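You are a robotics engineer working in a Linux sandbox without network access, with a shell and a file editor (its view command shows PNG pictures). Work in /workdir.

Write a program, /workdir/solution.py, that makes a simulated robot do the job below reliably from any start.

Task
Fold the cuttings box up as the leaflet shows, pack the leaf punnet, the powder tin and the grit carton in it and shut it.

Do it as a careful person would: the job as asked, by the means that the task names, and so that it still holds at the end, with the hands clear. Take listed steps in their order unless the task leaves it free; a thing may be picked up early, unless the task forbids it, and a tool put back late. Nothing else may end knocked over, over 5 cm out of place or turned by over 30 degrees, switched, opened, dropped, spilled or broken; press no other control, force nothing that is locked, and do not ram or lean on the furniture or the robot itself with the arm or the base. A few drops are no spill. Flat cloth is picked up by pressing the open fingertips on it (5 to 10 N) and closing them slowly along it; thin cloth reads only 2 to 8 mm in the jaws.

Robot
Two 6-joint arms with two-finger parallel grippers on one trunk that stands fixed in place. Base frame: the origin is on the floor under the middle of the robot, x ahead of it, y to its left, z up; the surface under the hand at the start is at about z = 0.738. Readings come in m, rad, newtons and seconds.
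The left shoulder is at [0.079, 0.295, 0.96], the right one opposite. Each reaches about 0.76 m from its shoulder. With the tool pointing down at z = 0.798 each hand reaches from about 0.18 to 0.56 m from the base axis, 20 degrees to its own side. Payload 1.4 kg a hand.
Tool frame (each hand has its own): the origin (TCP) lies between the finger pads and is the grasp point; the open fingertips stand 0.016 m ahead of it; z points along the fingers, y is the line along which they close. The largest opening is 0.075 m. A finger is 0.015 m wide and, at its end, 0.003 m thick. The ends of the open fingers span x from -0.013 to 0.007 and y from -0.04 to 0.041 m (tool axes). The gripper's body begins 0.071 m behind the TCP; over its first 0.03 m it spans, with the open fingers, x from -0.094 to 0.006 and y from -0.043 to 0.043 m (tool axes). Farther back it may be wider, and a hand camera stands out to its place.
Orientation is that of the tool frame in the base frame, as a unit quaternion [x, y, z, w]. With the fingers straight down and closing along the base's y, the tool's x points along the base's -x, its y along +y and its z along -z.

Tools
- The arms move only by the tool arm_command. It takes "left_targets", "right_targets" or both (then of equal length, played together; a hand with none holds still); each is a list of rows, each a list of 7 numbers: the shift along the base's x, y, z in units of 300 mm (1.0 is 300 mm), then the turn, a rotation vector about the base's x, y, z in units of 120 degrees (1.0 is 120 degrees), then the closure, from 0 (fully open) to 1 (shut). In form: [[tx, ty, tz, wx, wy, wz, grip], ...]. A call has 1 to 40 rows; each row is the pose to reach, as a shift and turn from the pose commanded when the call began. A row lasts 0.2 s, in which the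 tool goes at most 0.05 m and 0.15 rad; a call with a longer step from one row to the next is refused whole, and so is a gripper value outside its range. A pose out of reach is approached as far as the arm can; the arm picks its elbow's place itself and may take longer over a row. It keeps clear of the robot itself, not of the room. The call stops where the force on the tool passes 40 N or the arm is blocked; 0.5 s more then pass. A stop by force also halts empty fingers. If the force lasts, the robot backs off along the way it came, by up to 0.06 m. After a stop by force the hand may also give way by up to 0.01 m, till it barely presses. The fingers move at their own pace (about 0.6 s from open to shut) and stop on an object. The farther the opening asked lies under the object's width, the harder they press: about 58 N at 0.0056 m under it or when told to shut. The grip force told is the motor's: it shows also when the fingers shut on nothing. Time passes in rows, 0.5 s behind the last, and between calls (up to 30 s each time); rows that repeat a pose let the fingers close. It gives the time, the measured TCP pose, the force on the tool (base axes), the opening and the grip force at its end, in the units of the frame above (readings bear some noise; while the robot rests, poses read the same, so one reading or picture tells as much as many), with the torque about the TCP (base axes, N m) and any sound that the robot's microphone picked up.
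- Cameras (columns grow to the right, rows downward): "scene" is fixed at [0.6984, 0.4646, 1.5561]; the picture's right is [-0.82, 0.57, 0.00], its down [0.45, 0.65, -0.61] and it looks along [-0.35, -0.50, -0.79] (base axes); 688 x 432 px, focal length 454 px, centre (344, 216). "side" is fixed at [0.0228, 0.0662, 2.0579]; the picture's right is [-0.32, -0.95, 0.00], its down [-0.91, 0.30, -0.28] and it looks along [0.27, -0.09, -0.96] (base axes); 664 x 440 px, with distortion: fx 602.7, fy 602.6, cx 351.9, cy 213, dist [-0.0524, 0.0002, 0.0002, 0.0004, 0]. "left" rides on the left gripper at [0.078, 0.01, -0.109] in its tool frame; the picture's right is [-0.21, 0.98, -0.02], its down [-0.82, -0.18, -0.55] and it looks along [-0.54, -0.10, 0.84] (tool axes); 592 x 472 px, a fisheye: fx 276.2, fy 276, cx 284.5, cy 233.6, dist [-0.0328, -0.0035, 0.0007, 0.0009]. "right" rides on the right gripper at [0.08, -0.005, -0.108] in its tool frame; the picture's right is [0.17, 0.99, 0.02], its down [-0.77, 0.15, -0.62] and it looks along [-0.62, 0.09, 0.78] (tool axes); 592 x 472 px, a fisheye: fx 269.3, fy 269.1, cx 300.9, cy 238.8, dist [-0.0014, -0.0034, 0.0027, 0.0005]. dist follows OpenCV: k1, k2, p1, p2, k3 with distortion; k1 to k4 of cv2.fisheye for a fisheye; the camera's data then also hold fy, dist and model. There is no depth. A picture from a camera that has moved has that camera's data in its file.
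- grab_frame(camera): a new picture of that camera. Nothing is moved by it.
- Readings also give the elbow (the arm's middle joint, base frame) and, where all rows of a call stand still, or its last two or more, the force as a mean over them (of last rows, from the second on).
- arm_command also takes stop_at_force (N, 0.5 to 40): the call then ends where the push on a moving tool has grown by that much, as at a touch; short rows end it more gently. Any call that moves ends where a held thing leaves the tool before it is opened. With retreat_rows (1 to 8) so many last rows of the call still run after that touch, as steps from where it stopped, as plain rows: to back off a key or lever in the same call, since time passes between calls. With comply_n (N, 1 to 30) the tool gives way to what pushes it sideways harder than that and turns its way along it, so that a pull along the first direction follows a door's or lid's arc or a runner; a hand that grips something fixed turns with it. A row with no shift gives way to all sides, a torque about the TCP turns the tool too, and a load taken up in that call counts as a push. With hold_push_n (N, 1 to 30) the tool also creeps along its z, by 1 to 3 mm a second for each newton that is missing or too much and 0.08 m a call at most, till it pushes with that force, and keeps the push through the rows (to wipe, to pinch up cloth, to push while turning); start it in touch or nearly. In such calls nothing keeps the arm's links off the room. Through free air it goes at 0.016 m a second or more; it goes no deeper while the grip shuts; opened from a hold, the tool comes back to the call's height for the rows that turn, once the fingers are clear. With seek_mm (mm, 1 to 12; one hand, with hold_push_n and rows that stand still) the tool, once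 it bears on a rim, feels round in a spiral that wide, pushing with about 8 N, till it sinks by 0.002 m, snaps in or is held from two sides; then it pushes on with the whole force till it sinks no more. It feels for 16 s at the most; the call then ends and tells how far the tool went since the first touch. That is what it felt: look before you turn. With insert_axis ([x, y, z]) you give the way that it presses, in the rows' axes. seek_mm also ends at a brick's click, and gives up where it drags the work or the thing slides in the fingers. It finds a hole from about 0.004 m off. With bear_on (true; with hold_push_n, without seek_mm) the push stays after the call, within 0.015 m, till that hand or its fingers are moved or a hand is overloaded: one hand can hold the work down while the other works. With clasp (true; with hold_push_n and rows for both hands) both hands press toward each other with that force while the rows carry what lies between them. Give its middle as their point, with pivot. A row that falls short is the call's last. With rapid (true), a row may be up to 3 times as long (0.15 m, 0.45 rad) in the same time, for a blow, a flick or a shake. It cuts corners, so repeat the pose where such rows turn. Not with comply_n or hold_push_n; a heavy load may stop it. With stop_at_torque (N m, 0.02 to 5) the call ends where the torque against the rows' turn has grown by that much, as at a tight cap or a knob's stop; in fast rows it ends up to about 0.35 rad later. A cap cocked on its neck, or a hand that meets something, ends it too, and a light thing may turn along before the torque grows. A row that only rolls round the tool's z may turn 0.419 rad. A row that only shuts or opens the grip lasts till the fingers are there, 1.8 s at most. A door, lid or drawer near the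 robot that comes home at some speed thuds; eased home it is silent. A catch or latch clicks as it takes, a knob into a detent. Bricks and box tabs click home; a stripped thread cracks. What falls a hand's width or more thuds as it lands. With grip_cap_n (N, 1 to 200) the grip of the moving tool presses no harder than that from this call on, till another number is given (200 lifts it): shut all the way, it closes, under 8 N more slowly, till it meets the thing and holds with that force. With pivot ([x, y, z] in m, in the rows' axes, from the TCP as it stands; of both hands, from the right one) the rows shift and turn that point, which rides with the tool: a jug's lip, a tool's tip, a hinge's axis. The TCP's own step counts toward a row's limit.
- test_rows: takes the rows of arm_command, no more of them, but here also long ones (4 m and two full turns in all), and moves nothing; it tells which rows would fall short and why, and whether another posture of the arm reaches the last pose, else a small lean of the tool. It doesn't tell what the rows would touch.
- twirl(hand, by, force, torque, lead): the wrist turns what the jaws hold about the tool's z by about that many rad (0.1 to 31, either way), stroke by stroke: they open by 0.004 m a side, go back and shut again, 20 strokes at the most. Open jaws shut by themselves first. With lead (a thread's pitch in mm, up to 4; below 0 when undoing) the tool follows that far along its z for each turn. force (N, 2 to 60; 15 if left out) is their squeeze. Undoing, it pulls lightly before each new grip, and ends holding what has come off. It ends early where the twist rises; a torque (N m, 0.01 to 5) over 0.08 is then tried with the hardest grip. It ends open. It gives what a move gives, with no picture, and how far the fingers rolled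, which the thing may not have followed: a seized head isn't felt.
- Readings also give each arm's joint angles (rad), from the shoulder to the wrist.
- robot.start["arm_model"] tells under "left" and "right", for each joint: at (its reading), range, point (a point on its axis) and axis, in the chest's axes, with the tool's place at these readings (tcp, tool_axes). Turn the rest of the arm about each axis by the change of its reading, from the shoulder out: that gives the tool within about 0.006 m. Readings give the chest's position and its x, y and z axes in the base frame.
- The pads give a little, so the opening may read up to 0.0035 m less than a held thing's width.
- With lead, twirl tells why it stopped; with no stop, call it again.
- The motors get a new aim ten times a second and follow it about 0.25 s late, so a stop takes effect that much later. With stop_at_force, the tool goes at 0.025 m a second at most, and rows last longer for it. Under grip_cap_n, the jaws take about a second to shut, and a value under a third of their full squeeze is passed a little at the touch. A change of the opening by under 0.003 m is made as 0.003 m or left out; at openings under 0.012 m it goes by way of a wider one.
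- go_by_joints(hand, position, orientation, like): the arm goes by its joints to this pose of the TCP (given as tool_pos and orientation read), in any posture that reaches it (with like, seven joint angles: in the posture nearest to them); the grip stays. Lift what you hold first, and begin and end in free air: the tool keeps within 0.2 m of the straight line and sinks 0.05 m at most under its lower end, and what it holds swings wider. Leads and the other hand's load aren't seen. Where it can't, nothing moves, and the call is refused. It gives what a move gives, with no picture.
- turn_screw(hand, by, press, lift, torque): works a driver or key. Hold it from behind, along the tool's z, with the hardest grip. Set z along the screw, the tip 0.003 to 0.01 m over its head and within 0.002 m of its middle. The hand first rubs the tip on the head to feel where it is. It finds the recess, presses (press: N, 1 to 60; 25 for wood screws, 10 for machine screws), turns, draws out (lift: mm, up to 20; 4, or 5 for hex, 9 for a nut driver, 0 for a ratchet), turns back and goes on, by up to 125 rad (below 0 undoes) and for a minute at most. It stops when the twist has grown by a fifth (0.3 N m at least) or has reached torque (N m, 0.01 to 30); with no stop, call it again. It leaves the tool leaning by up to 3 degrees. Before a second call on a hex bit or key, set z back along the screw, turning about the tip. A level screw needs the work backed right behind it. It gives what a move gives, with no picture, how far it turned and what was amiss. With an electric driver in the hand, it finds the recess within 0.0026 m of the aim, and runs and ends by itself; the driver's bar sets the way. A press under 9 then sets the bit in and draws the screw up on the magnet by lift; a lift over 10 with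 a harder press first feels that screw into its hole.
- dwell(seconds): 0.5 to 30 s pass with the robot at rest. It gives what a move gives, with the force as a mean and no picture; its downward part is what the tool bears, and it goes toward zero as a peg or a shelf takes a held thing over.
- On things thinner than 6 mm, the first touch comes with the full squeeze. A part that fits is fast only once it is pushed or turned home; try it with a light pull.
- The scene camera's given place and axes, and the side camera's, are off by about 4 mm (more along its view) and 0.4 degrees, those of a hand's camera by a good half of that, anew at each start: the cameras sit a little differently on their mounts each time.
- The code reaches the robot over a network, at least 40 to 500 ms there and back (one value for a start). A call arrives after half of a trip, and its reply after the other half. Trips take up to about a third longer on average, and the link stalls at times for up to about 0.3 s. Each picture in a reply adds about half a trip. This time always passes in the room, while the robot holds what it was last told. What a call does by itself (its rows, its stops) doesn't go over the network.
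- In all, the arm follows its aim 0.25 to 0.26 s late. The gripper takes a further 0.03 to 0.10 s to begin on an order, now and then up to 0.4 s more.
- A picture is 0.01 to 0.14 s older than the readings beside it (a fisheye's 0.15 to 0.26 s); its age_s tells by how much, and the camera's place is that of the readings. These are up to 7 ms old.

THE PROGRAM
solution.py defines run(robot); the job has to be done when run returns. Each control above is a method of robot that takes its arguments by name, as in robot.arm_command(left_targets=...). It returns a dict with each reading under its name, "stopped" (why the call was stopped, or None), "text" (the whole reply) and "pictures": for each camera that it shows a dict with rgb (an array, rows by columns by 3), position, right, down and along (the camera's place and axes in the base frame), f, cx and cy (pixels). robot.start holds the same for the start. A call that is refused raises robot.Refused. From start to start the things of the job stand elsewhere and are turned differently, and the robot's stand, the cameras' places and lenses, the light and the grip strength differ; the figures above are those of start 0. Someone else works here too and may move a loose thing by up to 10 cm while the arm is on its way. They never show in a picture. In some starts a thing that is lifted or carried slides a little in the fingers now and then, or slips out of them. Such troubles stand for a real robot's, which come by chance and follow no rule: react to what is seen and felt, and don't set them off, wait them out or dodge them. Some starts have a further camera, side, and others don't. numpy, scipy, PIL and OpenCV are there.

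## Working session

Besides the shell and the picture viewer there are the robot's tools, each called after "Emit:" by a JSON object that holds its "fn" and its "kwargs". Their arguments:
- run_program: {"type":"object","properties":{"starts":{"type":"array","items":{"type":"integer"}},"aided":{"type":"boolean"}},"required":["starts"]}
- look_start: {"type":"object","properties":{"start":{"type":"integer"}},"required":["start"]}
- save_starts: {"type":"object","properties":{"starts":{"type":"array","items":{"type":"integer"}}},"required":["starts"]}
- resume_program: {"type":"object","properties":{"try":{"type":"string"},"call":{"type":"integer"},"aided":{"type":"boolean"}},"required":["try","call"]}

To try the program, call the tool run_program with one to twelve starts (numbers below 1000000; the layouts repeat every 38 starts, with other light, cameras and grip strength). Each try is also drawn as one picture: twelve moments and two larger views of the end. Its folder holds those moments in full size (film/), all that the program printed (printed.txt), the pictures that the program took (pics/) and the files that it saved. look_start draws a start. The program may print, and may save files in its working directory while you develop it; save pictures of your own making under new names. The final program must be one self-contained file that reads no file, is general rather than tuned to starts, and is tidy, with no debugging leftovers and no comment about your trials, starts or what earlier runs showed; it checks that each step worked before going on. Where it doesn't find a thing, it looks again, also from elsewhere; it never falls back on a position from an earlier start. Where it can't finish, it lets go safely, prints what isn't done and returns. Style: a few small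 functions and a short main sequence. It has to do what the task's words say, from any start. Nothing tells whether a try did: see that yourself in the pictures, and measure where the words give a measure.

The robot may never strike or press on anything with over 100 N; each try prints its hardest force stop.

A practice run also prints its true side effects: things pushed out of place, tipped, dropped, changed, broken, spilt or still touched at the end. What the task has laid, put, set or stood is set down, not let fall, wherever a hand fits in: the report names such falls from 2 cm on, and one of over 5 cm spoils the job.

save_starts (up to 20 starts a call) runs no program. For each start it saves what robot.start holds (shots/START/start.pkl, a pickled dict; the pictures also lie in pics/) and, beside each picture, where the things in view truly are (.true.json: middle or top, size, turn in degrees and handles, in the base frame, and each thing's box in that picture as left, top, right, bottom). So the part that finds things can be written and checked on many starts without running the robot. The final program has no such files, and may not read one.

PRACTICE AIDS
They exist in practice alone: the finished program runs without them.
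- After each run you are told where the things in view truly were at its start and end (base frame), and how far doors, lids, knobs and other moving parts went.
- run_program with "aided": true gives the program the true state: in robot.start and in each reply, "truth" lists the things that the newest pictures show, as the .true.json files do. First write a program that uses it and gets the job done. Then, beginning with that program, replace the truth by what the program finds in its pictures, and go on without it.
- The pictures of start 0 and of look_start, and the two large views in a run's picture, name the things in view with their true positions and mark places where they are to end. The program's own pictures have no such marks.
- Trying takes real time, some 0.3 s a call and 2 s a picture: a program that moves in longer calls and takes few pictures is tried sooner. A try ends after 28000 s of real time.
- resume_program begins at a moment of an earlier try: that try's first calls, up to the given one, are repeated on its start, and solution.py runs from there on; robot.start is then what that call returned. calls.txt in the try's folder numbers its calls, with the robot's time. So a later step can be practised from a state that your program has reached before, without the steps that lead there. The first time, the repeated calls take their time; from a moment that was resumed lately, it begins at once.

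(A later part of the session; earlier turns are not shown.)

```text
truly, parts that move: cuttings box right lid wing turns from 90 (shut) to 0 (open) degrees: 0 at the start, 0 to 172 on the way, 90.4 at the end; cuttings box wall top turns from 90 (shut) to 0 (open) degrees: -0 at the start, -0.4 to 97.4 on the way, 87.2 at the end; cuttings box inner wall turns from 90 (shut) to 0 (open) degrees: -0 at the start, -0 to 111.4 on the way, 92 at the end; cuttings box front wall turns from 90 (shut) to 0 (open) degrees: -0 at the start, -0.1 to 90.5 on the way, 89.4 at the end; cuttings box lid turns from 90 (shut) to 0 (open) degrees: 0 at the start, -0.9 to 94.5 on the way, 94.3 at the end; cuttings box right front ear turns from 90 (shut) to 0 (open) degrees: -0 at the start, -69.3 to 142.7 on the way, 89.6 at the end; cuttings box right back ear turns from 90 (shut) to 0 (open) degrees: 0 at the start, -69.3 to 142.9 on the way, 89.5 at the end; cuttings box back wall turns from 90 (shut) to 0 (open) degrees: -0 at the start, -1.8 to 90.5 on the way, 87.7 at the end
The box is folded, packed and shut.

start 626: the program ran to its end; ended at 896 s after 350 calls; force stops 0; side effects: none; picture: runs/097_start626/film.png
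truly, at the start (base frame, m): cuttings box middle [0.481, 0.057, 0.747], turned -5.0 degrees; leaf punnet middle [0.347, 0.431, 0.756], turned 33.0 degrees; cuttings box inside top [0.482, 0.059, 0.749], turned -5.0 degrees; powder tin middle [0.271, 0.351, 0.756], turned 20.0 degrees; grit carton middle [0.366, -0.223, 0.756], turned -40.0 degrees; cuttings box left front ear middle [0.367, -0.028, 0.747], turned to -0.0 degrees (shut 90.0, open 0.0); cuttings box left side middle [0.375, 0.066, 0.747], turned to -0.0 degrees (shut 90.0, open 0.0); cuttings box left lid wing middle [0.401, 0.252, 0.747], turned to 0.0 degrees (shut 90.0, open 0.0); cuttings box front wall middle [0.474, -0.037, 0.747], turned to -0.0 degrees (shut 90.0, open 0.0); cuttings box wall top middle [0.471, -0.066, 0.747], turned to -0.0 degrees (shut 90.0, open 0.0); cuttings box inner wall middle [0.469, -0.094, 0.747], turned to -0.0 degrees (shut 90.0, open 0.0); cuttings box left back ear middle [0.383, 0.16, 0.747], turned to 0.0 degrees (shut 90.0, open 0.0); cuttings box lid middle [0.497, 0.241, 0.747], turned to 0.0 degrees (shut 90.0, open 0.0); cuttings box lid flap middle [0.504, 0.326, 0.747], turned to 0.0 degrees (shut 90.0, open 0.0); cuttings box back wall middle [0.489, 0.152, 0.747], turned to -0.0 degrees (shut 90.0, open 0.0); cuttings box right front ear middle [0.58, -0.046, 0.747], turned to -0.0 degrees (shut 90.0, open 0.0)
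truly, at the end (base frame, m): cuttings box middle [0.373, -0.056, 0.747], turned -3.0 degrees; leaf punnet middle [0.408, -0.053, 0.759], turned -93.0 degrees; cuttings box inside top [0.373, -0.054, 0.749], turned -3.0 degrees; powder tin middle [0.341, -0.019, 0.759], turned -67.0 degrees; grit carton middle [0.339, -0.075, 0.759], turned -3.0 degrees; cuttings box wall top middle [0.369, -0.122, 0.799], turned to 84.2 degrees (shut 90.0, open 0.0); cuttings box front wall middle [0.369, -0.125, 0.773], turned to 89.5 degrees (shut 90.0, open 0.0); cuttings box inner wall middle [0.37, -0.118, 0.774], turned to 94.9 degrees (shut 90.0, open 0.0); cuttings box right front ear middle [0.422, -0.125, 0.773], turned to 89.6 degrees (shut 90.0, open 0.0); cuttings box left front ear middle [0.317, -0.119, 0.773], turned to 89.6 degrees (shut 90.0, open 0.0); cuttings box lid flap middle [0.37, -0.113, 0.771], turned to 84.5 degrees (shut 90.0, open 0.0); cuttings box lid middle [0.373, -0.049, 0.795], turned to 95.2 degrees (shut 90.0, open 0.0); cuttings box right side middle [0.454, -0.06, 0.773], turned to 89.8 degrees (shut 90.0, open 0.0); cuttings box left side middle [0.292, -0.051, 0.773], turned to 89.8 degrees (shut 90.0, open 0.0); cuttings box right lid wing middle [0.449, -0.055, 0.776], turned to 94.9 degrees (shut 90.0, open 0.0); cuttings box left lid wing middle [0.296, -0.046, 0.776], turned to 90.0 degrees (shut 90.0, open 0.0)
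truly, parts that move: cuttings box left front ear turns from 90 (shut) to 0 (open) degrees: -0 at the start, -69.1 to 142.8 on the way, 89.6 at the end; cuttings box left side turns from 90 (shut) to 0 (open) degrees: -0 at the start, -0 to 157.9 on the way, 89.8 at the end; cuttings box left lid wing turns from 90 (shut) to 0 (open) degrees: 0 at the start, 0 to 172 on the way, 90 at the end; cuttings box front wall turns from 90 (shut) to 0 (open) degrees: -0 at the start, -0.1 to 90.5 on the way, 89.5 at the end; cuttings box wall top turns from 90 (shut) to 0 (open) degrees: -0 at the start, -0 to 97.5 on the way, 84.2 at the end; cuttings box inner wall turns from 90 (shut) to 0 (open) degrees: -0 at the start, -0 to 116.1 on the way, 94.9 at the end; cuttings box left back ear turns from 90 (shut) to 0 (open) degrees: 0 at the start, -69 to 142.6 on the way, 90 at the end; cuttings box lid turns from 90 (shut) to 0 (open) degrees: 0 at the start, -2.1 to 95.2 on the way, 95.2 at the end
The box is folded, packed and shut.

start 627: the program ran to its end; ended at 915 s after 369 calls; force stops 0; side effects: none; picture: runs/097_start627/film.png
truly, at the start (base frame, m): cuttings box middle [0.524, -0.127, 0.743], turned 13.0 degrees; leaf punnet middle [0.335, 0.209, 0.753], turned 118.0 degrees; cuttings box inside top [0.523, -0.125, 0.745], turned 13.0 degrees; powder tin middle [0.44, -0.354, 0.753], turned -37.0 degrees; grit carton middle [0.527, 0.324, 0.752], turned 102.0 degrees; cuttings box left back ear middle [0.398, -0.06, 0.743], turned to 0.0 degrees (shut 90.0, open 0.0); cuttings box left side middle [0.42, -0.152, 0.743], turned to -0.0 degrees (shut 90.0, open 0.0); cuttings box left front ear middle [0.442, -0.244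, 0.743], turned to -0.0 degrees (shut 90.0, open 0.0); cuttings box left lid wing middle [0.387, 0.033, 0.743], turned to 0.0 degrees (shut 90.0, open 0.0); cuttings box back wall middle [0.502, -0.035, 0.743], turned to -0.0 degrees (shut 90.0, open 0.0); cuttings box lid middle [0.481, 0.052, 0.743], turned to 0.0 degrees (shut 90.0, open 0.0); cuttings box front wall middle [0.546, -0.219, 0.743], turned to -0.0 degrees (shut 90.0, open 0.0); cuttings box wall top middle [0.553, -0.247, 0.743], turned to -0.0 degrees (shut 90.0, open 0.0); cuttings box inner wall middle [0.559, -0.275, 0.743], turned to -0.0 degrees (shut 90.0, open 0.0); cuttings box lid flap middle [0.461, 0.135, 0.743], turned to 0.0 degrees (shut 90.0, open 0.0); cuttings box right back ear middle [0.606, -0.01, 0.743], turned to 0.0 degrees (shut 90.0, open 0.0)
truly, at the end (base frame, m): cuttings box middle [0.377, -0.051, 0.743], turned 0.0 degrees; leaf punnet middle [0.409, -0.055, 0.756], turned 89.0 degrees; cuttings box inside top [0.377, -0.05, 0.745], turned 0.0 degrees; powder tin middle [0.343, -0.079, 0.756], turned 61.0 degrees; grit carton middle [0.345, -0.024, 0.755], turned 180.0 degrees; cuttings box wall top middle [0.376, -0.117, 0.794], turned to 91.7 degrees (shut 90.0, open 0.0); cuttings box front wall middle [0.376, -0.121, 0.769], turned to 89.4 degrees (shut 90.0, open 0.0); cuttings box left front ear middle [0.324, -0.117, 0.769], turned to 89.6 degrees (shut 90.0, open 0.0); cuttings box inner wall middle [0.376, -0.113, 0.769], turned to 87.5 degrees (shut 90.0, open 0.0); cuttings box lid flap middle [0.376, -0.109, 0.769], turned to 85.2 degrees (shut 90.0, open 0.0); cuttings box right front ear middle [0.429, -0.118, 0.769], turned to 89.6 degrees (shut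 90.0, open 0.0); cuttings box lid middle [0.377, -0.044, 0.792], turned to 94.5 degrees (shut 90.0, open 0.0); cuttings box left side middle [0.295, -0.051, 0.769], turned to 89.7 degrees (shut 90.0, open 0.0); cuttings box left lid wing middle [0.3, -0.046, 0.773], turned to 89.7 degrees (shut 90.0, open 0.0); cuttings box right side middle [0.458, -0.052, 0.769], turned to 89.7 degrees (shut 90.0, open 0.0); cuttings box right lid wing middle [0.452, -0.047, 0.773], turned to 94.9 degrees (shut 90.0, open 0.0)
truly, parts that move: cuttings box left back ear turns from 90 (shut) to 0 (open) degrees: 0 at the start, -68.3 to 142.7 on the way, 89.5 at the end; cuttings box left side turns from 90 (shut) to 0 (open) degrees: -0 at the start, -0 to 157.7 on the way, 89.7 at the end; cuttings box left front ear turns from 90 (shut) to 0 (open) degrees: -0 at the start, -68.3 to 143.1 on the way, 89.6 at the end; cuttings box left lid wing turns from 90 (shut) to 0 (open) degrees: 0 at the start, 0 to 172 on the way, 89.7 at the end; cuttings box back wall turns from 90 (shut) to 0 (open) degrees: -0 at the start, -0.9 to 90.5 on the way, 87.7 at the end; cuttings box lid turns from 90 (shut) to 0 (open) degrees: 0 at the start, -0.8 to 94.6 on the way, 94.5 at the end; cuttings box front wall turns from 90 (shut) to 0 (open) degrees: -0 at the start, -0.1 to 90.5 on the way, 89.4 at the end; cuttings box wall top turns from 90 (shut) to 0 (open) degrees: -0 at the start, -0.3 to 97.6 on the way, 91.7 at the end
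The box is folded, packed and shut.

start 628: the program ran to its end; ended at 943 s after 383 calls; force stops 0; side effects: none; picture: runs/097_start628/film.png
truly, at the start (base frame, m): cuttings box middle [0.437, -0.011, 0.75], turned -21.0 degrees; leaf punnet middle [0.422, -0.291, 0.76], turned -7.0 degrees; cuttings box inside top [0.438, -0.01, 0.751], turned -21.0 degrees; powder tin middle [0.39, 0.407, 0.759], turned -155.0 degrees; grit carton middle [0.601, 0.291, 0.758], turned -93.0 degrees; cuttings box left lid wing middle [0.414, 0.198, 0.75], turned to 0.0 degrees (shut 90.0, open 0.0); cuttings box left back ear middle [0.371, 0.115, 0.75], turned to 0.0 degrees (shut 90.0, open 0.0); cuttings box lid middle [0.503, 0.161, 0.75], turned to 0.0 degrees (shut 90.0, open 0.0); cuttings box left side middle [0.337, 0.027, 0.75], turned to -0.0 degrees (shut 90.0, open 0.0); cuttings box back wall middle [0.471, 0.077, 0.75], turned to -0.0 degrees (shut 90.0, open 0.0); cuttings box lid flap middle [0.533, 0.24, 0.75], turned to 0.0 degrees (shut 90.0, open 0.0); cuttings box inner wall middle [0.383, -0.154, 0.75], turned to -0.0 degrees (shut 90.0, open 0.0); cuttings box right lid wing middle [0.594, 0.129, 0.75], turned to 0.0 degrees (shut 90.0, open 0.0); cuttings box left front ear middle [0.303, -0.062, 0.75], turned to -0.0 degrees (shut 90.0, open 0.0); cuttings box right back ear middle [0.571, 0.038, 0.75], turned to 0.0 degrees (shut 90.0, open 0.0); cuttings box wall top middle [0.393, -0.127, 0.75], turned to -0.0 degrees (shut 90.0, open 0.0)
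truly, at the end (base frame, m): cuttings box middle [0.4, -0.052, 0.75], turned -1.0 degrees; leaf punnet middle [0.434, -0.045, 0.763], turned 89.0 degrees; cuttings box inside top [0.4, -0.05, 0.751], turned -1.0 degrees; powder tin middle [0.368, -0.015, 0.762], turned 100.0 degrees; grit carton middle [0.368, -0.073, 0.761], turned -1.0 degrees; cuttings box wall top middle [0.398, -0.118, 0.801], turned to 87.1 degrees (shut 90.0, open 0.0); cuttings box front wall middle [0.398, -0.121, 0.776], turned to 89.4 degrees (shut 90.0, open 0.0); cuttings box left front ear middle [0.346, -0.117, 0.776], turned to 89.6 degrees (shut 90.0, open 0.0); cuttings box inner wall middle [0.399, -0.114, 0.776], turned to 92.1 degrees (shut 90.0, open 0.0); cuttings box lid flap middle [0.399, -0.11, 0.774], turned to 84.6 degrees (shut 90.0, open 0.0); cuttings box right front ear middle [0.451, -0.119, 0.776], turned to 89.6 degrees (shut 90.0, open 0.0); cuttings box lid middle [0.4, -0.045, 0.798], turned to 95.2 degrees (shut 90.0, open 0.0); cuttings box left side middle [0.319, -0.05, 0.776], turned to 89.8 degrees (shut 90.0, open 0.0); cuttings box left lid wing middle [0.323, -0.045, 0.779], turned to 89.9 degrees (shut 90.0, open 0.0); cuttings box right side middle [0.482, -0.054, 0.776], turned to 89.8 degrees (shut 90.0, open 0.0); cuttings box right lid wing middle [0.476, -0.049, 0.779], turned to 94.6 degrees (shut 90.0, open 0.0)
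truly, parts that move: cuttings box left lid wing turns from 90 (shut) to 0 (open) degrees: 0 at the start, 0 to 172 on the way, 89.9 at the end; cuttings box left back ear turns from 90 (shut) to 0 (open) degrees: 0 at the start, -69.5 to 143.3 on the way, 89.5 at the end; cuttings box lid turns from 90 (shut) to 0 (open) degrees: 0 at the start, -0.9 to 95.2 on the way, 95.2 at the end; cuttings box left side turns from 90 (shut) to 0 (open) degrees: -0 at the start, -0 to 158.1 on the way, 89.8 at the end; cuttings box back wall turns from 90 (shut) to 0 (open) degrees: -0 at the start, -1.1 to 90.5 on the way, 87.7 at the end; cuttings box lid flap turns from 90 (shut) to 0 (open) degrees: 0 at the start, 0 to 134.4 on the way, 84.6 at the end; cuttings box inner wall turns from 90 (shut) to 0 (open) degrees: -0 at the start, -0.1 to 118.2 on the way, 92.1 at the end; cuttings box right lid wing turns from 90 (shut) to 0 (open) degrees: 0 at the start, 0 to 172 on the way, 94.6 at the end
The box is folded, packed and shut.

start 629: the program ran to its end; ended at 937 s after 372 calls; force stops 0; side effects: none; picture: runs/097_start629/film.png
truly, at the start (base frame, m): cuttings box middle [0.402, 0.113, 0.732], turned 7.0 degrees; leaf punnet middle [0.273, -0.068, 0.741], turned 101.0 degrees; cuttings box inside top [0.402, 0.115, 0.733], turned 7.0 degrees; powder tin middle [0.227, 0.28, 0.741], turned -155.0 degrees; grit carton middle [0.29, -0.22, 0.74], turned 4.0 degrees; cuttings box back wall middle [0.39, 0.207, 0.732], turned to -0.0 degrees (shut 90.0, open 0.0); cuttings box left back ear middle [0.284, 0.193, 0.732], turned to 0.0 degrees (shut 90.0, open 0.0); cuttings box left side middle [0.296, 0.099, 0.732], turned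 to -0.0 degrees (shut 90.0, open 0.0); cuttings box left front ear middle [0.308, 0.005, 0.732], turned to -0.0 degrees (shut 90.0, open 0.0); cuttings box lid middle [0.379, 0.296, 0.732], turned to 0.0 degrees (shut 90.0, open 0.0); cuttings box inner wall middle [0.421, -0.038, 0.732], turned to -0.0 degrees (shut 90.0, open 0.0); cuttings box left lid wing middle [0.283, 0.287, 0.732], turned to 0.0 degrees (shut 90.0, open 0.0); cuttings box wall top middle [0.418, -0.01, 0.732], turned to -0.0 degrees (shut 90.0, open 0.0); cuttings box right back ear middle [0.496, 0.22, 0.732], turned to 0.0 degrees (shut 90.0, open 0.0); cuttings box front wall middle [0.414, 0.019, 0.732], turned to -0.0 degrees (shut 90.0, open 0.0); cuttings box right side middle [0.508, 0.127, 0.732], turned to -0.0 degrees (shut 90.0, open 0.0)
truly, at the end (base frame, m): cuttings box middle [0.381, -0.051, 0.732], turned 0.0 degrees; leaf punnet middle [0.415, -0.043, 0.744], turned 90.0 degrees; powder tin middle [0.35, -0.018, 0.744], turned 124.0 degrees; grit carton middle [0.352, -0.071, 0.743], turned 0.0 degrees; cuttings box wall top middle [0.381, -0.117, 0.783], turned to 89.6 degrees (shut 90.0, open 0.0); cuttings box front wall middle [0.381, -0.12, 0.757], turned to 89.4 degrees (shut 90.0, open 0.0); cuttings box left front ear middle [0.328, -0.116, 0.757], turned to 89.6 degrees (shut 90.0, open 0.0); cuttings box inner wall middle [0.381, -0.113, 0.758], turned to 89.6 degrees (shut 90.0, open 0.0); cuttings box lid flap middle [0.381, -0.108, 0.757], turned to 85.2 degrees (shut 90.0, open 0.0); cuttings box right front ear middle [0.433, -0.117, 0.757], turned to 89.6 degrees (shut 90.0, open 0.0); cuttings box lid middle [0.381, -0.044, 0.78], turned to 94.5 degrees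 (shut 90.0, open 0.0); cuttings box left side middle [0.3, -0.05, 0.757], turned to 89.7 degrees (shut 90.0, open 0.0); cuttings box left lid wing middle [0.304, -0.045, 0.761], turned to 89.9 degrees (shut 90.0, open 0.0); cuttings box right side middle [0.463, -0.051, 0.757], turned to 89.7 degrees (shut 90.0, open 0.0); cuttings box back wall middle [0.382, 0.019, 0.757], turned to 87.7 degrees (shut 90.0, open 0.0); cuttings box left back ear middle [0.329, 0.016, 0.757], turned to 89.5 degrees (shut 90.0, open 0.0)
truly, parts that move: cuttings box back wall turns from 90 (shut) to 0 (open) degrees: -0 at the start, -2.4 to 90.5 on the way, 87.7 at the end; cuttings box left back ear turns from 90 (shut) to 0 (open) degrees: 0 at the start, -44.7 to 143 on the way, 89.5 at the end; cuttings box left side turns from 90 (shut) to 0 (open) degrees: -0 at the start, -0 to 151 on the way, 89.7 at the end; cuttings box left front ear turns from 90 (shut) to 0 (open) degrees: -0 at the start, -44.7 to 142.9 on the way, 89.6 at the end; cuttings box lid turns from 90 (shut) to 0 (open) degrees: 0 at the start, -0.8 to 94.5 on the way, 94.5 at the end; cuttings box inner wall turns from 90 (shut) to 0 (open) degrees: -0 at the start, -0 to 112 on the way, 89.6 at the end; cuttings box left lid wing turns from 90 (shut) to 0 (open) degrees: 0 at the start, 0 to 172 on the way, 89.9 at the end; cuttings box wall top turns from 90 (shut) to 0 (open) degrees: -0 at the start, -0.4 to 97.5 on the way, 89.6 at the end
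The box is folded, packed and shut.

start 630: the program ran to its end; ended at 1006 s after 355 calls; force stops 0; side effects: none; picture: runs/097_start630/film.png
truly, at the start (base frame, m): cuttings box middle [0.454, -0.093, 0.75], turned -175.0 degrees; leaf punnet middle [0.393, 0.226, 0.76], turned -90.0 degrees; cuttings box inside top [0.454, -0.095, 0.752], turned -175.0 degrees; powder tin middle [0.298, 0.106, 0.76], turned 160.0 degrees; grit carton middle [0.305, -0.398, 0.759], turned -39.0 degrees; cuttings box right side middle [0.347, -0.103, 0.75], turned to -0.0 degrees (shut 90.0, open 0.0); cuttings box right back ear middle [0.355, -0.197, 0.75], turned to 0.0 degrees (shut 90.0, open 0.0); cuttings box right front ear middle [0.339, -0.008, 0.75], turned to -0.0 degrees (shut 90.0, open 0.0); cuttings box inner wall middle [0.44, 0.058, 0.75], turned to -0.0 degrees (shut 90.0, open 0.0); cuttings box right lid wing middle [0.374, -0.288, 0.75], turned to 0.0 degrees (shut 90.0, open 0.0); cuttings box wall top middle [0.443, 0.03, 0.75], turned to -0.0 degrees (shut 90.0, open 0.0); cuttings box back wall middle [0.462, -0.188, 0.75], turned to -0.0 degrees (shut 90.0, open 0.0); cuttings box front wall middle [0.445, 0.001, 0.75], turned to -0.0 degrees (shut 90.0, open 0.0); cuttings box lid middle [0.47, -0.277, 0.75], turned to 0.0 degrees (shut 90.0, open 0.0); cuttings box left side middle [0.56, -0.084, 0.75], turned to -0.0 degrees (shut 90.0, open 0.0); cuttings box left front ear middle [0.552, 0.01, 0.75], turned to -0.0 degrees (shut 90.0, open 0.0)
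truly, at the end (base frame, m): cuttings box middle [0.379, 0.049, 0.75], turned -179.0 degrees; cuttings box inside top [0.379, 0.048, 0.752], turned -179.0 degrees; powder tin middle [0.347, 0.075, 0.763], turned 109.0 degrees; grit carton middle [0.35, 0.02, 0.762], turned 1.0 degrees; cuttings box wall top middle [0.378, 0.115, 0.802], turned to 87.1 degrees (shut 90.0, open 0.0); cuttings box front wall middle [0.378, 0.119, 0.776], turned to 89.4 degrees (shut 90.0, open 0.0); cuttings box right front ear middle [0.326, 0.115, 0.776], turned to 89.6 degrees (shut 90.0, open 0.0); cuttings box inner wall middle [0.378, 0.112, 0.776], turned to 92.1 degrees (shut 90.0, open 0.0); cuttings box lid flap middle [0.378, 0.107, 0.774], turned to 84.8 degrees (shut 90.0, open 0.0); cuttings box left front ear middle [0.43, 0.116, 0.776], turned to 89.6 degrees (shut 90.0, open 0.0); cuttings box lid middle [0.379, 0.042, 0.798], turned to 94.9 degrees (shut 90.0, open 0.0); cuttings box right side middle [0.297, 0.048, 0.776], turned to 89.7 degrees (shut 90.0, open 0.0); cuttings box right lid wing middle [0.302, 0.043, 0.779], turned to 90.1 degrees (shut 90.0, open 0.0); cuttings box left side middle [0.46, 0.05, 0.776], turned to 89.7 degrees (shut 90.0, open 0.0); cuttings box left lid wing middle [0.454, 0.045, 0.779], turned to 95.5 degrees (shut 90.0, open 0.0); cuttings box back wall middle [0.38, -0.021, 0.776], turned to 87.7 degrees (shut 90.0, open 0.0)
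truly, parts that move: cuttings box right side turns from 90 (shut) to 0 (open) degrees: -0 at the start, -0 to 158.2 on the way, 89.7 at the end; cuttings box right back ear turns from 90 (shut) to 0 (open) degrees: 0 at the start, -69.8 to 143 on the way, 89.5 at the end; cuttings box right front ear turns from 90 (shut) to 0 (open) degrees: -0 at the start, -69.8 to 143.1 on the way, 89.6 at the end; cuttings box inner wall turns from 90 (shut) to 0 (open) degrees: -0 at the start, -0 to 111.7 on the way, 92.1 at the end; cuttings box right lid wing turns from 90 (shut) to 0 (open) degrees: 0 at the start, 0 to 172 on the way, 90.1 at the end; cuttings box wall top turns from 90 (shut) to 0 (open) degrees: -0 at the start, -0.1 to 97.6 on the way, 87.1 at the end; cuttings box back wall turns from 90 (shut) to 0 (open) degrees: -0 at the start, -1.4 to 90.5 on the way, 87.7 at the end; cuttings box front wall turns from 90 (shut) to 0 (open) degrees: -0 at the start, -0.1 to 90.5 on the way, 89.4 at the end
The box is folded, packed and shut.

start 631: the program ran to its end; ended at 895 s after 350 calls; force stops 0; side effects: none; picture: runs/097_start631/film.png
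truly, at the start (base frame, m): cuttings box middle [0.337, 0.042, 0.733], turned -179.0 degrees; leaf punnet middle [0.285, 0.297, 0.742], turned -20.0 degrees; cuttings box inside top [0.337, 0.04, 0.735], turned -179.0 degrees; powder tin middle [0.382, 0.264, 0.743], turned 85.0 degrees; grit carton middle [0.371, -0.407, 0.742], turned 44.0 degrees; cuttings box back wall middle [0.338, -0.053, 0.733], turned to -0.0 degrees (shut 90.0, open 0.0); cuttings box lid middle [0.34, -0.142, 0.733], turned to 0.0 degrees (shut 90.0, open 0.0); cuttings box right back ear middle [0.231, -0.054, 0.733], turned to 0.0 degrees (shut 90.0, open 0.0); cuttings box right lid wing middle [0.244, -0.147, 0.733], turned to 0.0 degrees (shut 90.0, open 0.0); cuttings box left back ear middle [0.445, -0.051, 0.733], turned to 0.0 degrees (shut 90.0, open 0.0); cuttings box wall top middle [0.335, 0.166, 0.733], turned to -0.0 degrees (shut 90.0, open 0.0); cuttings box front wall middle [0.335, 0.137, 0.733], turned to -0.0 degrees (shut 90.0, open 0.0); cuttings box left lid wing middle [0.436, -0.144, 0.733], turned to 0.0 degrees (shut 90.0, open 0.0); cuttings box inner wall middle [0.334, 0.194, 0.733], turned to -0.0 degrees (shut 90.0, open 0.0); cuttings box right front ear middle [0.228, 0.135, 0.733], turned to -0.0 degrees (shut 90.0, open 0.0); cuttings box right side middle [0.23, 0.04, 0.733], turned to -0.0 degrees (shut 90.0, open 0.0)
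truly, at the end (base frame, m): cuttings box middle [0.385, 0.042, 0.733], turned -178.0 degrees; leaf punnet middle [0.419, 0.032, 0.745], turned -88.0 degrees; grit carton middle [0.357, 0.013, 0.745], turned 2.0 degrees; cuttings box wall top middle [0.383, 0.108, 0.784], turned to 86.6 degrees (shut 90.0, open 0.0); cuttings box front wall middle [0.383, 0.112, 0.759], turned to 89.4 degrees (shut 90.0, open 0.0); cuttings box right front ear middle [0.33, 0.106, 0.759], turned to 89.6 degrees (shut 90.0, open 0.0); cuttings box inner wall middle [0.383, 0.104, 0.759], turned to 92.6 degrees (shut 90.0, open 0.0); cuttings box lid flap middle [0.383, 0.1, 0.759], turned to 85.5 degrees (shut 90.0, open 0.0); cuttings box left front ear middle [0.435, 0.11, 0.759], turned to 89.6 degrees (shut 90.0, open 0.0); cuttings box lid middle [0.385, 0.035, 0.782], turned to 94.3 degrees (shut 90.0, open 0.0); cuttings box right side middle [0.303, 0.039, 0.759], turned to 89.7 degrees (shut 90.0, open 0.0); cuttings box right lid wing middle [0.308, 0.035, 0.763], turned to 90.0 degrees (shut 90.0, open 0.0); cuttings box back wall middle [0.387, -0.028, 0.759], turned to 87.7 degrees (shut 90.0, open 0.0); cuttings box left side middle [0.467, 0.045, 0.759], turned to 89.7 degrees (shut 90.0, open 0.0); cuttings box left lid wing middle [0.461, 0.04, 0.763], turned to 94.8 degrees (shut 90.0, open 0.0); cuttings box right back ear middle [0.334, -0.025, 0.759], turned to 89.5 degrees (shut 90.0, open 0.0)
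truly, parts that move: cuttings box back wall turns from 90 (shut) to 0 (open) degrees: -0 at the start, -1.4 to 90.5 on the way, 87.7 at the end; cuttings box lid turns from 90 (shut) to 0 (open) degrees: 0 at the start, -0.8 to 94.4 on the way, 94.3 at the end; cuttings box right back ear turns from 90 (shut) to 0 (open) degrees: 0 at the start, -70.8 to 142.9 on the way, 89.5 at the end; cuttings box right lid wing turns from 90 (shut) to 0 (open) degrees: 0 at the start, 0 to 172 on the way, 90 at the end; cuttings box left back ear turns from 90 (shut) to 0 (open) degrees: 0 at the start, -27.9 to 143.2 on the way, 89.5 at the end; cuttings box wall top turns from 90 (shut) to 0 (open) degrees: -0 at the start, -0 to 96.9 on the way, 86.6 at the end; cuttings box front wall turns from 90 (shut) to 0 (open) degrees: -0 at the start, -0.1 to 90.5 on the way, 89.4 at the end; cuttings box left lid wing turns from 90 (shut) to 0 (open) degrees: 0 at the start, 0 to 172 on the way, 94.8 at the end
The box is folded, packed and shut.

start 632: the program ran to its end; ended at 947 s after 361 calls; force stops 0; side effects: none; picture: runs/097_start632/film.png
truly, at the start (base frame, m): cuttings box middle [0.343, 0.126, 0.75], turned -159.0 degrees; leaf punnet middle [0.354, -0.332, 0.758], turned 149.0 degrees; cuttings box inside top [0.343, 0.124, 0.752], turned -159.0 degrees; powder tin middle [0.538, 0.185, 0.76], turned 165.0 degrees; grit carton middle [0.333, 0.38, 0.759], turned -117.0 degrees; cuttings box right back ear middle [0.276, 0.0, 0.75], turned to 0.0 degrees (shut 90.0, open 0.0); cuttings box wall top middle [0.299, 0.241, 0.75], turned to -0.0 degrees (shut 90.0, open 0.0); cuttings box front wall middle [0.309, 0.214, 0.75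], turned to -0.0 degrees (shut 90.0, open 0.0); cuttings box inner wall middle [0.289, 0.268, 0.75], turned to -0.0 degrees (shut 90.0, open 0.0); cuttings box right lid wing middle [0.319, -0.084, 0.75], turned to 0.0 degrees (shut 90.0, open 0.0); cuttings box left front ear middle [0.409, 0.252, 0.75], turned to -0.0 degrees (shut 90.0, open 0.0); cuttings box right side middle [0.243, 0.088, 0.75], turned to -0.0 degrees (shut 90.0, open 0.0); cuttings box back wall middle [0.376, 0.037, 0.75], turned to -0.0 degrees (shut 90.0, open 0.0); cuttings box right front ear middle [0.209, 0.177, 0.75], turned to -0.0 degrees (shut 90.0, open 0.0); cuttings box lid middle [0.408, -0.047, 0.75], turned to -0.0 degrees (shut 90.0, open 0.0); cuttings box left side middle [0.443, 0.164, 0.75], turned to -0.0 degrees (shut 90.0, open 0.0)
truly, at the end (base frame, m): cuttings box middle [0.364, 0.041, 0.75], turned 179.0 degrees; leaf punnet middle [0.399, 0.038, 0.761], turned -91.0 degrees; cuttings box inside top [0.364, 0.039, 0.752], turned 179.0 degrees; powder tin middle [0.332, 0.067, 0.763], turned 84.0 degrees; grit carton middle [0.333, 0.012, 0.762], turned 180.0 degrees; cuttings box wall top middle [0.365, 0.107, 0.801], turned to 87.1 degrees (shut 90.0, open 0.0); cuttings box front wall middle [0.365, 0.11, 0.776], turned to 89.4 degrees (shut 90.0, open 0.0); cuttings box inner wall middle [0.364, 0.103, 0.776], turned to 92.1 degrees (shut 90.0, open 0.0); cuttings box right front ear middle [0.312, 0.107, 0.776], turned to 89.6 degrees (shut 90.0, open 0.0); cuttings box lid flap middle [0.364, 0.099, 0.776], turned to 85.6 degrees (shut 90.0, open 0.0); cuttings box left front ear middle [0.417, 0.106, 0.776], turned to 89.6 degrees (shut 90.0, open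 0.0); cuttings box lid middle [0.364, 0.034, 0.799], turned to 94.2 degrees (shut 90.0, open 0.0); cuttings box right side middle [0.282, 0.042, 0.776], turned to 89.7 degrees (shut 90.0, open 0.0); cuttings box right lid wing middle [0.287, 0.037, 0.78], turned to 90.2 degrees (shut 90.0, open 0.0); cuttings box back wall middle [0.363, -0.029, 0.776], turned to 87.7 degrees (shut 90.0, open 0.0); cuttings box left side middle [0.446, 0.04, 0.776], turned to 89.7 degrees (shut 90.0, open 0.0)
truly, parts that move: cuttings box right back ear turns from 90 (shut) to 0 (open) degrees: 0 at the start, -69.4 to 142.8 on the way, 89.5 at the end; cuttings box wall top turns from 90 (shut) to 0 (open) degrees: -0 at the start, -0 to 97.4 on the way, 87.1 at the end; cuttings box front wall turns from 90 (shut) to 0 (open) degrees: -0 at the start, -0.1 to 90.5 on the way, 89.4 at the end; cuttings box inner wall turns from 90 (shut) to 0 (open) degrees: -0 at the start, -0.1 to 113.5 on the way, 92.1 at the end; cuttings box right lid wing turns from 90 (shut) to 0 (open) degrees: 0 at the start, 0 to 172 on the way, 90.2 at the end; cuttings box left front ear turns from 90 (shut) to 0 (open) degrees: -0 at the start, -27.9 to 143.2 on the way, 89.6 at the end; cuttings box right side turns from 90 (shut) to 0 (open) degrees: -0 at the start, -0 to 158 on the way, 89.7 at the end; cuttings box back wall turns from 90 (shut) to 0 (open) degrees: -0 at the start, -1 to 90.5 on the way, 87.7 at the end
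The box is folded, packed and shut.

start 633: the program ran to its end; ended at 959 s after 357 calls; force stops 0; side effects: none; picture: runs/097_start633/film.png
truly, at the start (base frame, m): cuttings box middle [0.385, 0.037, 0.735], turned -148.0 degrees; leaf punnet middle [0.57, 0.343, 0.743], turned 46.0 degrees; cuttings box inside top [0.386, 0.036, 0.736], turned -148.0 degrees; powder tin middle [0.525, -0.33, 0.743], turned 88.0 degrees; grit carton middle [0.387, 0.297, 0.743], turned -169.0 degrees; cuttings box right back ear middle [0.344, -0.099, 0.735], turned to 0.0 degrees (shut 90.0, open 0.0); cuttings box right side middle [0.294, -0.019, 0.735], turned to -0.0 degrees (shut 90.0, open 0.0); cuttings box inner wall middle [0.304, 0.167, 0.735], turned to -0.0 degrees (shut 90.0, open 0.0); cuttings box wall top middle [0.319, 0.142, 0.735], turned to -0.0 degrees (shut 90.0, open 0.0); cuttings box front wall middle [0.335, 0.118, 0.735], turned to -0.0 degrees (shut 90.0, open 0.0); cuttings box left front ear middle [0.425, 0.175, 0.735], turned to -0.0 degrees (shut 90.0, open 0.0); cuttings box back wall middle [0.435, -0.043, 0.735], turned to -0.0 degrees (shut 90.0, open 0.0); cuttings box right lid wing middle [0.402, -0.172, 0.735], turned to 0.0 degrees (shut 90.0, open 0.0); cuttings box right front ear middle [0.244, 0.062, 0.735], turned to -0.0 degrees (shut 90.0, open 0.0); cuttings box lid middle [0.482, -0.119, 0.735], turned to 0.0 degrees (shut 90.0, open 0.0); cuttings box left side middle [0.476, 0.094, 0.735], turned to -0.0 degrees (shut 90.0, open 0.0)
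truly, at the end (base frame, m): cuttings box middle [0.373, 0.052, 0.735], turned -179.0 degrees; leaf punnet middle [0.408, 0.047, 0.746], turned -88.0 degrees; cuttings box inside top [0.373, 0.05, 0.736], turned -179.0 degrees; powder tin middle [0.339, 0.018, 0.746], turned -177.0 degrees; grit carton middle [0.344, 0.072, 0.746], turned -179.0 degrees; cuttings box wall top middle [0.371, 0.118, 0.786], turned to 86.5 degrees (shut 90.0, open 0.0); cuttings box front wall middle [0.371, 0.121, 0.76], turned to 89.4 degrees (shut 90.0, open 0.0); cuttings box inner wall middle [0.371, 0.114, 0.761], turned to 92.7 degrees (shut 90.0, open 0.0); cuttings box right front ear middle [0.319, 0.117, 0.76], turned to 89.6 degrees (shut 90.0, open 0.0); cuttings box left front ear middle [0.424, 0.119, 0.76], turned to 89.6 degrees (shut 90.0, open 0.0); cuttings box lid flap middle [0.371, 0.11, 0.758], turned to 84.5 degrees (shut 90.0, open 0.0); cuttings box lid middle [0.373, 0.045, 0.782], turned to 95.2 degrees (shut 90.0, open 0.0); cuttings box right side middle [0.291, 0.05, 0.76], turned to 89.8 degrees (shut 90.0, open 0.0); cuttings box right lid wing middle [0.296, 0.045, 0.763], turned to 90.0 degrees (shut 90.0, open 0.0); cuttings box left side middle [0.454, 0.054, 0.76], turned to 89.8 degrees (shut 90.0, open 0.0); cuttings box left lid wing middle [0.448, 0.049, 0.763], turned to 95.1 degrees (shut 90.0, open 0.0)
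truly, parts that move: cuttings box right back ear turns from 90 (shut) to 0 (open) degrees: 0 at the start, -68.2 to 142.8 on the way, 90.2 at the end; cuttings box right side turns from 90 (shut) to 0 (open) degrees: -0 at the start, -0 to 157.7 on the way, 89.8 at the end; cuttings box inner wall turns from 90 (shut) to 0 (open) degrees: -0 at the start, -0 to 115.5 on the way, 92.7 at the end; cuttings box wall top turns from 90 (shut) to 0 (open) degrees: -0 at the start, -0 to 97.6 on the way, 86.5 at the end; cuttings box front wall turns from 90 (shut) to 0 (open) degrees: -0 at the start, -0.1 to 90.5 on the way, 89.4 at the end; cuttings box left front ear turns from 90 (shut) to 0 (open) degrees: -0 at the start, -29.2 to 143 on the way, 89.6 at the end; cuttings box back wall turns from 90 (shut) to 0 (open) degrees: -0 at the start, -0.6 to 90.5 on the way, 88.3 at the end; cuttings box right lid wing turns from 90 (shut) to 0 (open) degrees: 0 at the start, 0 to 172 on the way, 90 at the end
The box is folded, packed and shut.

start 634: the program ran to its end; ended at 907 s after 357 calls; force stops 0; side effects: none; picture: runs/097_start634/film.png
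truly, at the start (base frame, m): cuttings box middle [0.518, -0.206, 0.739], turned 5.0 degrees; leaf punnet middle [0.462, -0.489, 0.747], turned -137.0 degrees; cuttings box inside top [0.518, -0.205, 0.74], turned 5.0 degrees; powder tin middle [0.611, 0.247, 0.748], turned -114.0 degrees; grit carton middle [0.502, 0.27, 0.747], turned -45.0 degrees; cuttings box left side middle [0.411, -0.215, 0.739], turned to -0.0 degrees (shut 90.0, open 0.0); cuttings box left front ear middle [0.419, -0.31, 0.739], turned to -0.0 degrees (shut 90.0, open 0.0); cuttings box left back ear middle [0.404, -0.121, 0.739], turned to 0.0 degrees (shut 90.0, open 0.0); cuttings box front wall middle [0.525, -0.301, 0.739], turned to -0.0 degrees (shut 90.0, open 0.0); cuttings box back wall middle [0.51, -0.112, 0.739], turned to -0.0 degrees (shut 90.0, open 0.0); cuttings box wall top middle [0.528, -0.33, 0.739], turned to -0.0 degrees (shut 90.0, open 0.0); cuttings box left lid wing middle [0.407, -0.027, 0.739], turned to 0.0 degrees (shut 90.0, open 0.0); cuttings box inner wall middle [0.53, -0.358, 0.739], turned to -0.0 degrees (shut 90.0, open 0.0); cuttings box lid middle [0.503, -0.023, 0.739], turned to 0.0 degrees (shut 90.0, open 0.0); cuttings box right side middle [0.625, -0.198, 0.739], turned to -0.0 degrees (shut 90.0, open 0.0); cuttings box right front ear middle [0.632, -0.293, 0.739], turned to -0.0 degrees (shut 90.0, open 0.0)
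truly, at the end (base frame, m): cuttings box middle [0.408, -0.047, 0.739], turned -1.0 degrees; leaf punnet middle [0.443, -0.039, 0.75], turned -91.0 degrees; cuttings box inside top [0.408, -0.045, 0.74], turned -1.0 degrees; powder tin middle [0.375, -0.009, 0.751], turned 162.0 degrees; grit carton middle [0.381, -0.068, 0.75], turned -2.0 degrees; cuttings box wall top middle [0.407, -0.113, 0.79], turned to 87.1 degrees (shut 90.0, open 0.0); cuttings box left front ear middle [0.354, -0.111, 0.764], turned to 89.6 degrees (shut 90.0, open 0.0); cuttings box front wall middle [0.407, -0.116, 0.764], turned to 89.4 degrees (shut 90.0, open 0.0); cuttings box inner wall middle [0.407, -0.109, 0.765], turned to 92.1 degrees (shut 90.0, open 0.0); cuttings box lid flap middle [0.407, -0.104, 0.764], turned to 85.3 degrees (shut 90.0, open 0.0); cuttings box right front ear middle [0.459, -0.114, 0.764], turned to 89.6 degrees (shut 90.0, open 0.0); cuttings box lid middle [0.408, -0.04, 0.787], turned to 94.5 degrees (shut 90.0, open 0.0); cuttings box left side middle [0.327, -0.045, 0.764], turned to 89.7 degrees (shut 90.0, open 0.0); cuttings box left lid wing middle [0.331, -0.04, 0.768], turned to 89.9 degrees (shut 90.0, open 0.0); cuttings box left back ear middle [0.357, 0.02, 0.764], turned to 89.5 degrees (shut 90.0, open 0.0); cuttings box back wall middle [0.41, 0.023, 0.764], turned to 87.7 degrees (shut 90.0, open 0.0)
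truly, parts that move: cuttings box left side turns from 90 (shut) to 0 (open) degrees: -0 at the start, -0.2 to 158.1 on the way, 89.7 at the end; cuttings box left front ear turns from 90 (shut) to 0 (open) degrees: -0 at the start, -69.5 to 142.9 on the way, 89.6 at the end; cuttings box left back ear turns from 90 (shut) to 0 (open) degrees: 0 at the start, -69.5 to 143.3 on the way, 89.5 at the end; cuttings box front wall turns from 90 (shut) to 0 (open) degrees: -0 at the start, -0.1 to 90.5 on the way, 89.4 at the end; cuttings box back wall turns from 90 (shut) to 0 (open) degrees: -0 at the start, -1.7 to 90.5 on the way, 87.7 at the end; cuttings box wall top turns from 90 (shut) to 0 (open) degrees: -0 at the start, -0 to 97.6 on the way, 87.1 at the end; cuttings box left lid wing turns from 90 (shut) to 0 (open) degrees: 0 at the start, -0.7 to 172 on the way, 89.9 at the end; cuttings box inner wall turns from 90 (shut) to 0 (open) degrees: -0 at the start, -0 to 112.5 on the way, 92.1 at the end
The box is folded, packed and shut.
```

```bash
cd /workdir; cmp solution.py runs/097_start634/solution.py && echo same file; python - <<'E'
import glob,os,cv2,numpy as np,re
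ims=[]
for s in [620,*range(624,635)]:
    c=''.join('g' if 'grab' in l else 'j' if 'joints' in l else '.' for l in open(f'runs/097_start{s}/calls.txt'))
    seq=''.join(str(len(m)) if m[0]=='g' else 'j' for m in re.findall('g+|j',c))
    print(s,seq.replace('1'*16,' C '))
    if s in (630,631):
        p=sorted(glob.glob(f'runs/097_start{s}/pics/*.png'),key=lambda p:int(os.path.basename(p).split('_')[0]))[-5]
        ims+= [cv2.resize(cv2.imread(p),(326,260)),cv2.resize(cv2.imread(sorted(glob.glob(f'runs/097_start{s}/film/*.png'))[-1]),(400,260))]
cv2.imwrite('/tmp/packed.png',np.vstack([np.hstack(ims[:2]),np.hstack(ims[2:])]))
E
```

```text
same file
620 2222111222 C 22222211111111122
624 2222112222 C 22222211111111122
625 2222111222 C 22222211111111122
626 2222111222 C 22222211111111122
627 2222112222 C 222222211111111122
628 222211222 C 22222211jj11222211111111122
629 2222111jj11222 C 22222211111111122
630 2222112222 C 22222211111111122
631 222211222 C 222222111111111122
632 222211jj11222 C 22222211111111122
633 2222111222 C 22222211111111122
634 2222112222 C 22222211111111122
```

View /tmp/packed.png

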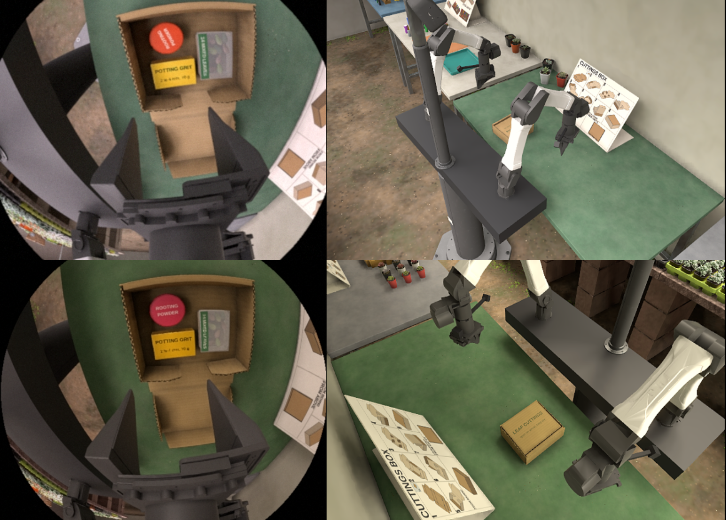

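```bash
cd /workdir; python - <<'E'
import glob,os,cv2,numpy as np
rows=[]
for s in (628,629,632):
    L=open(f'runs/097_start{s}/calls.txt').readlines()
    j=next(i for i,l in enumerate(L) if 'joints' in l);n=sum('grab' in l for l in L[:j]);g=max(i for i in range(j) if 'grab' in L[i])
    print(s,[' '.join(l.split()[1:2]+l.split()[4:]) for l in L[g:j+1]])
    ps=[p for p in sorted(glob.glob(f'runs/097_start{s}/pics/*.png'),key=lambda p:int(os.path.basename(p).split('_')[0])) if '/000_' not in p]
    rows.append(np.hstack([cv2.resize(cv2.imread(p),(220,175)) for p in ps[n-1:n+2]]))
cv2.imwrite('/tmp/packed.png',np.vstack(rows))
E
```

```text
628 ['667.7', '670.0', '674.8', '677.5', '679.7', '684.0', '685.8', '686.6']
629 ['58.1', '60.3', '63.6', '65.9', '69.2', '70.6', '71.4']
632 ['53.4', '55.9', '60.9', '64.6', '67.3', '68.8', '69.7']
```

View /tmp/packed.png

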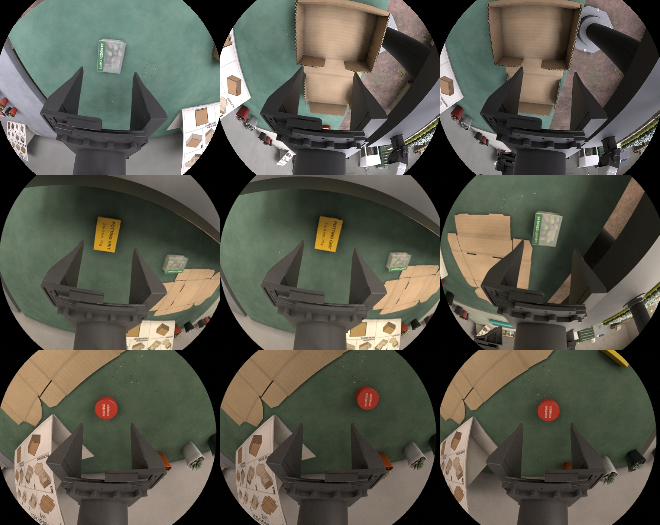

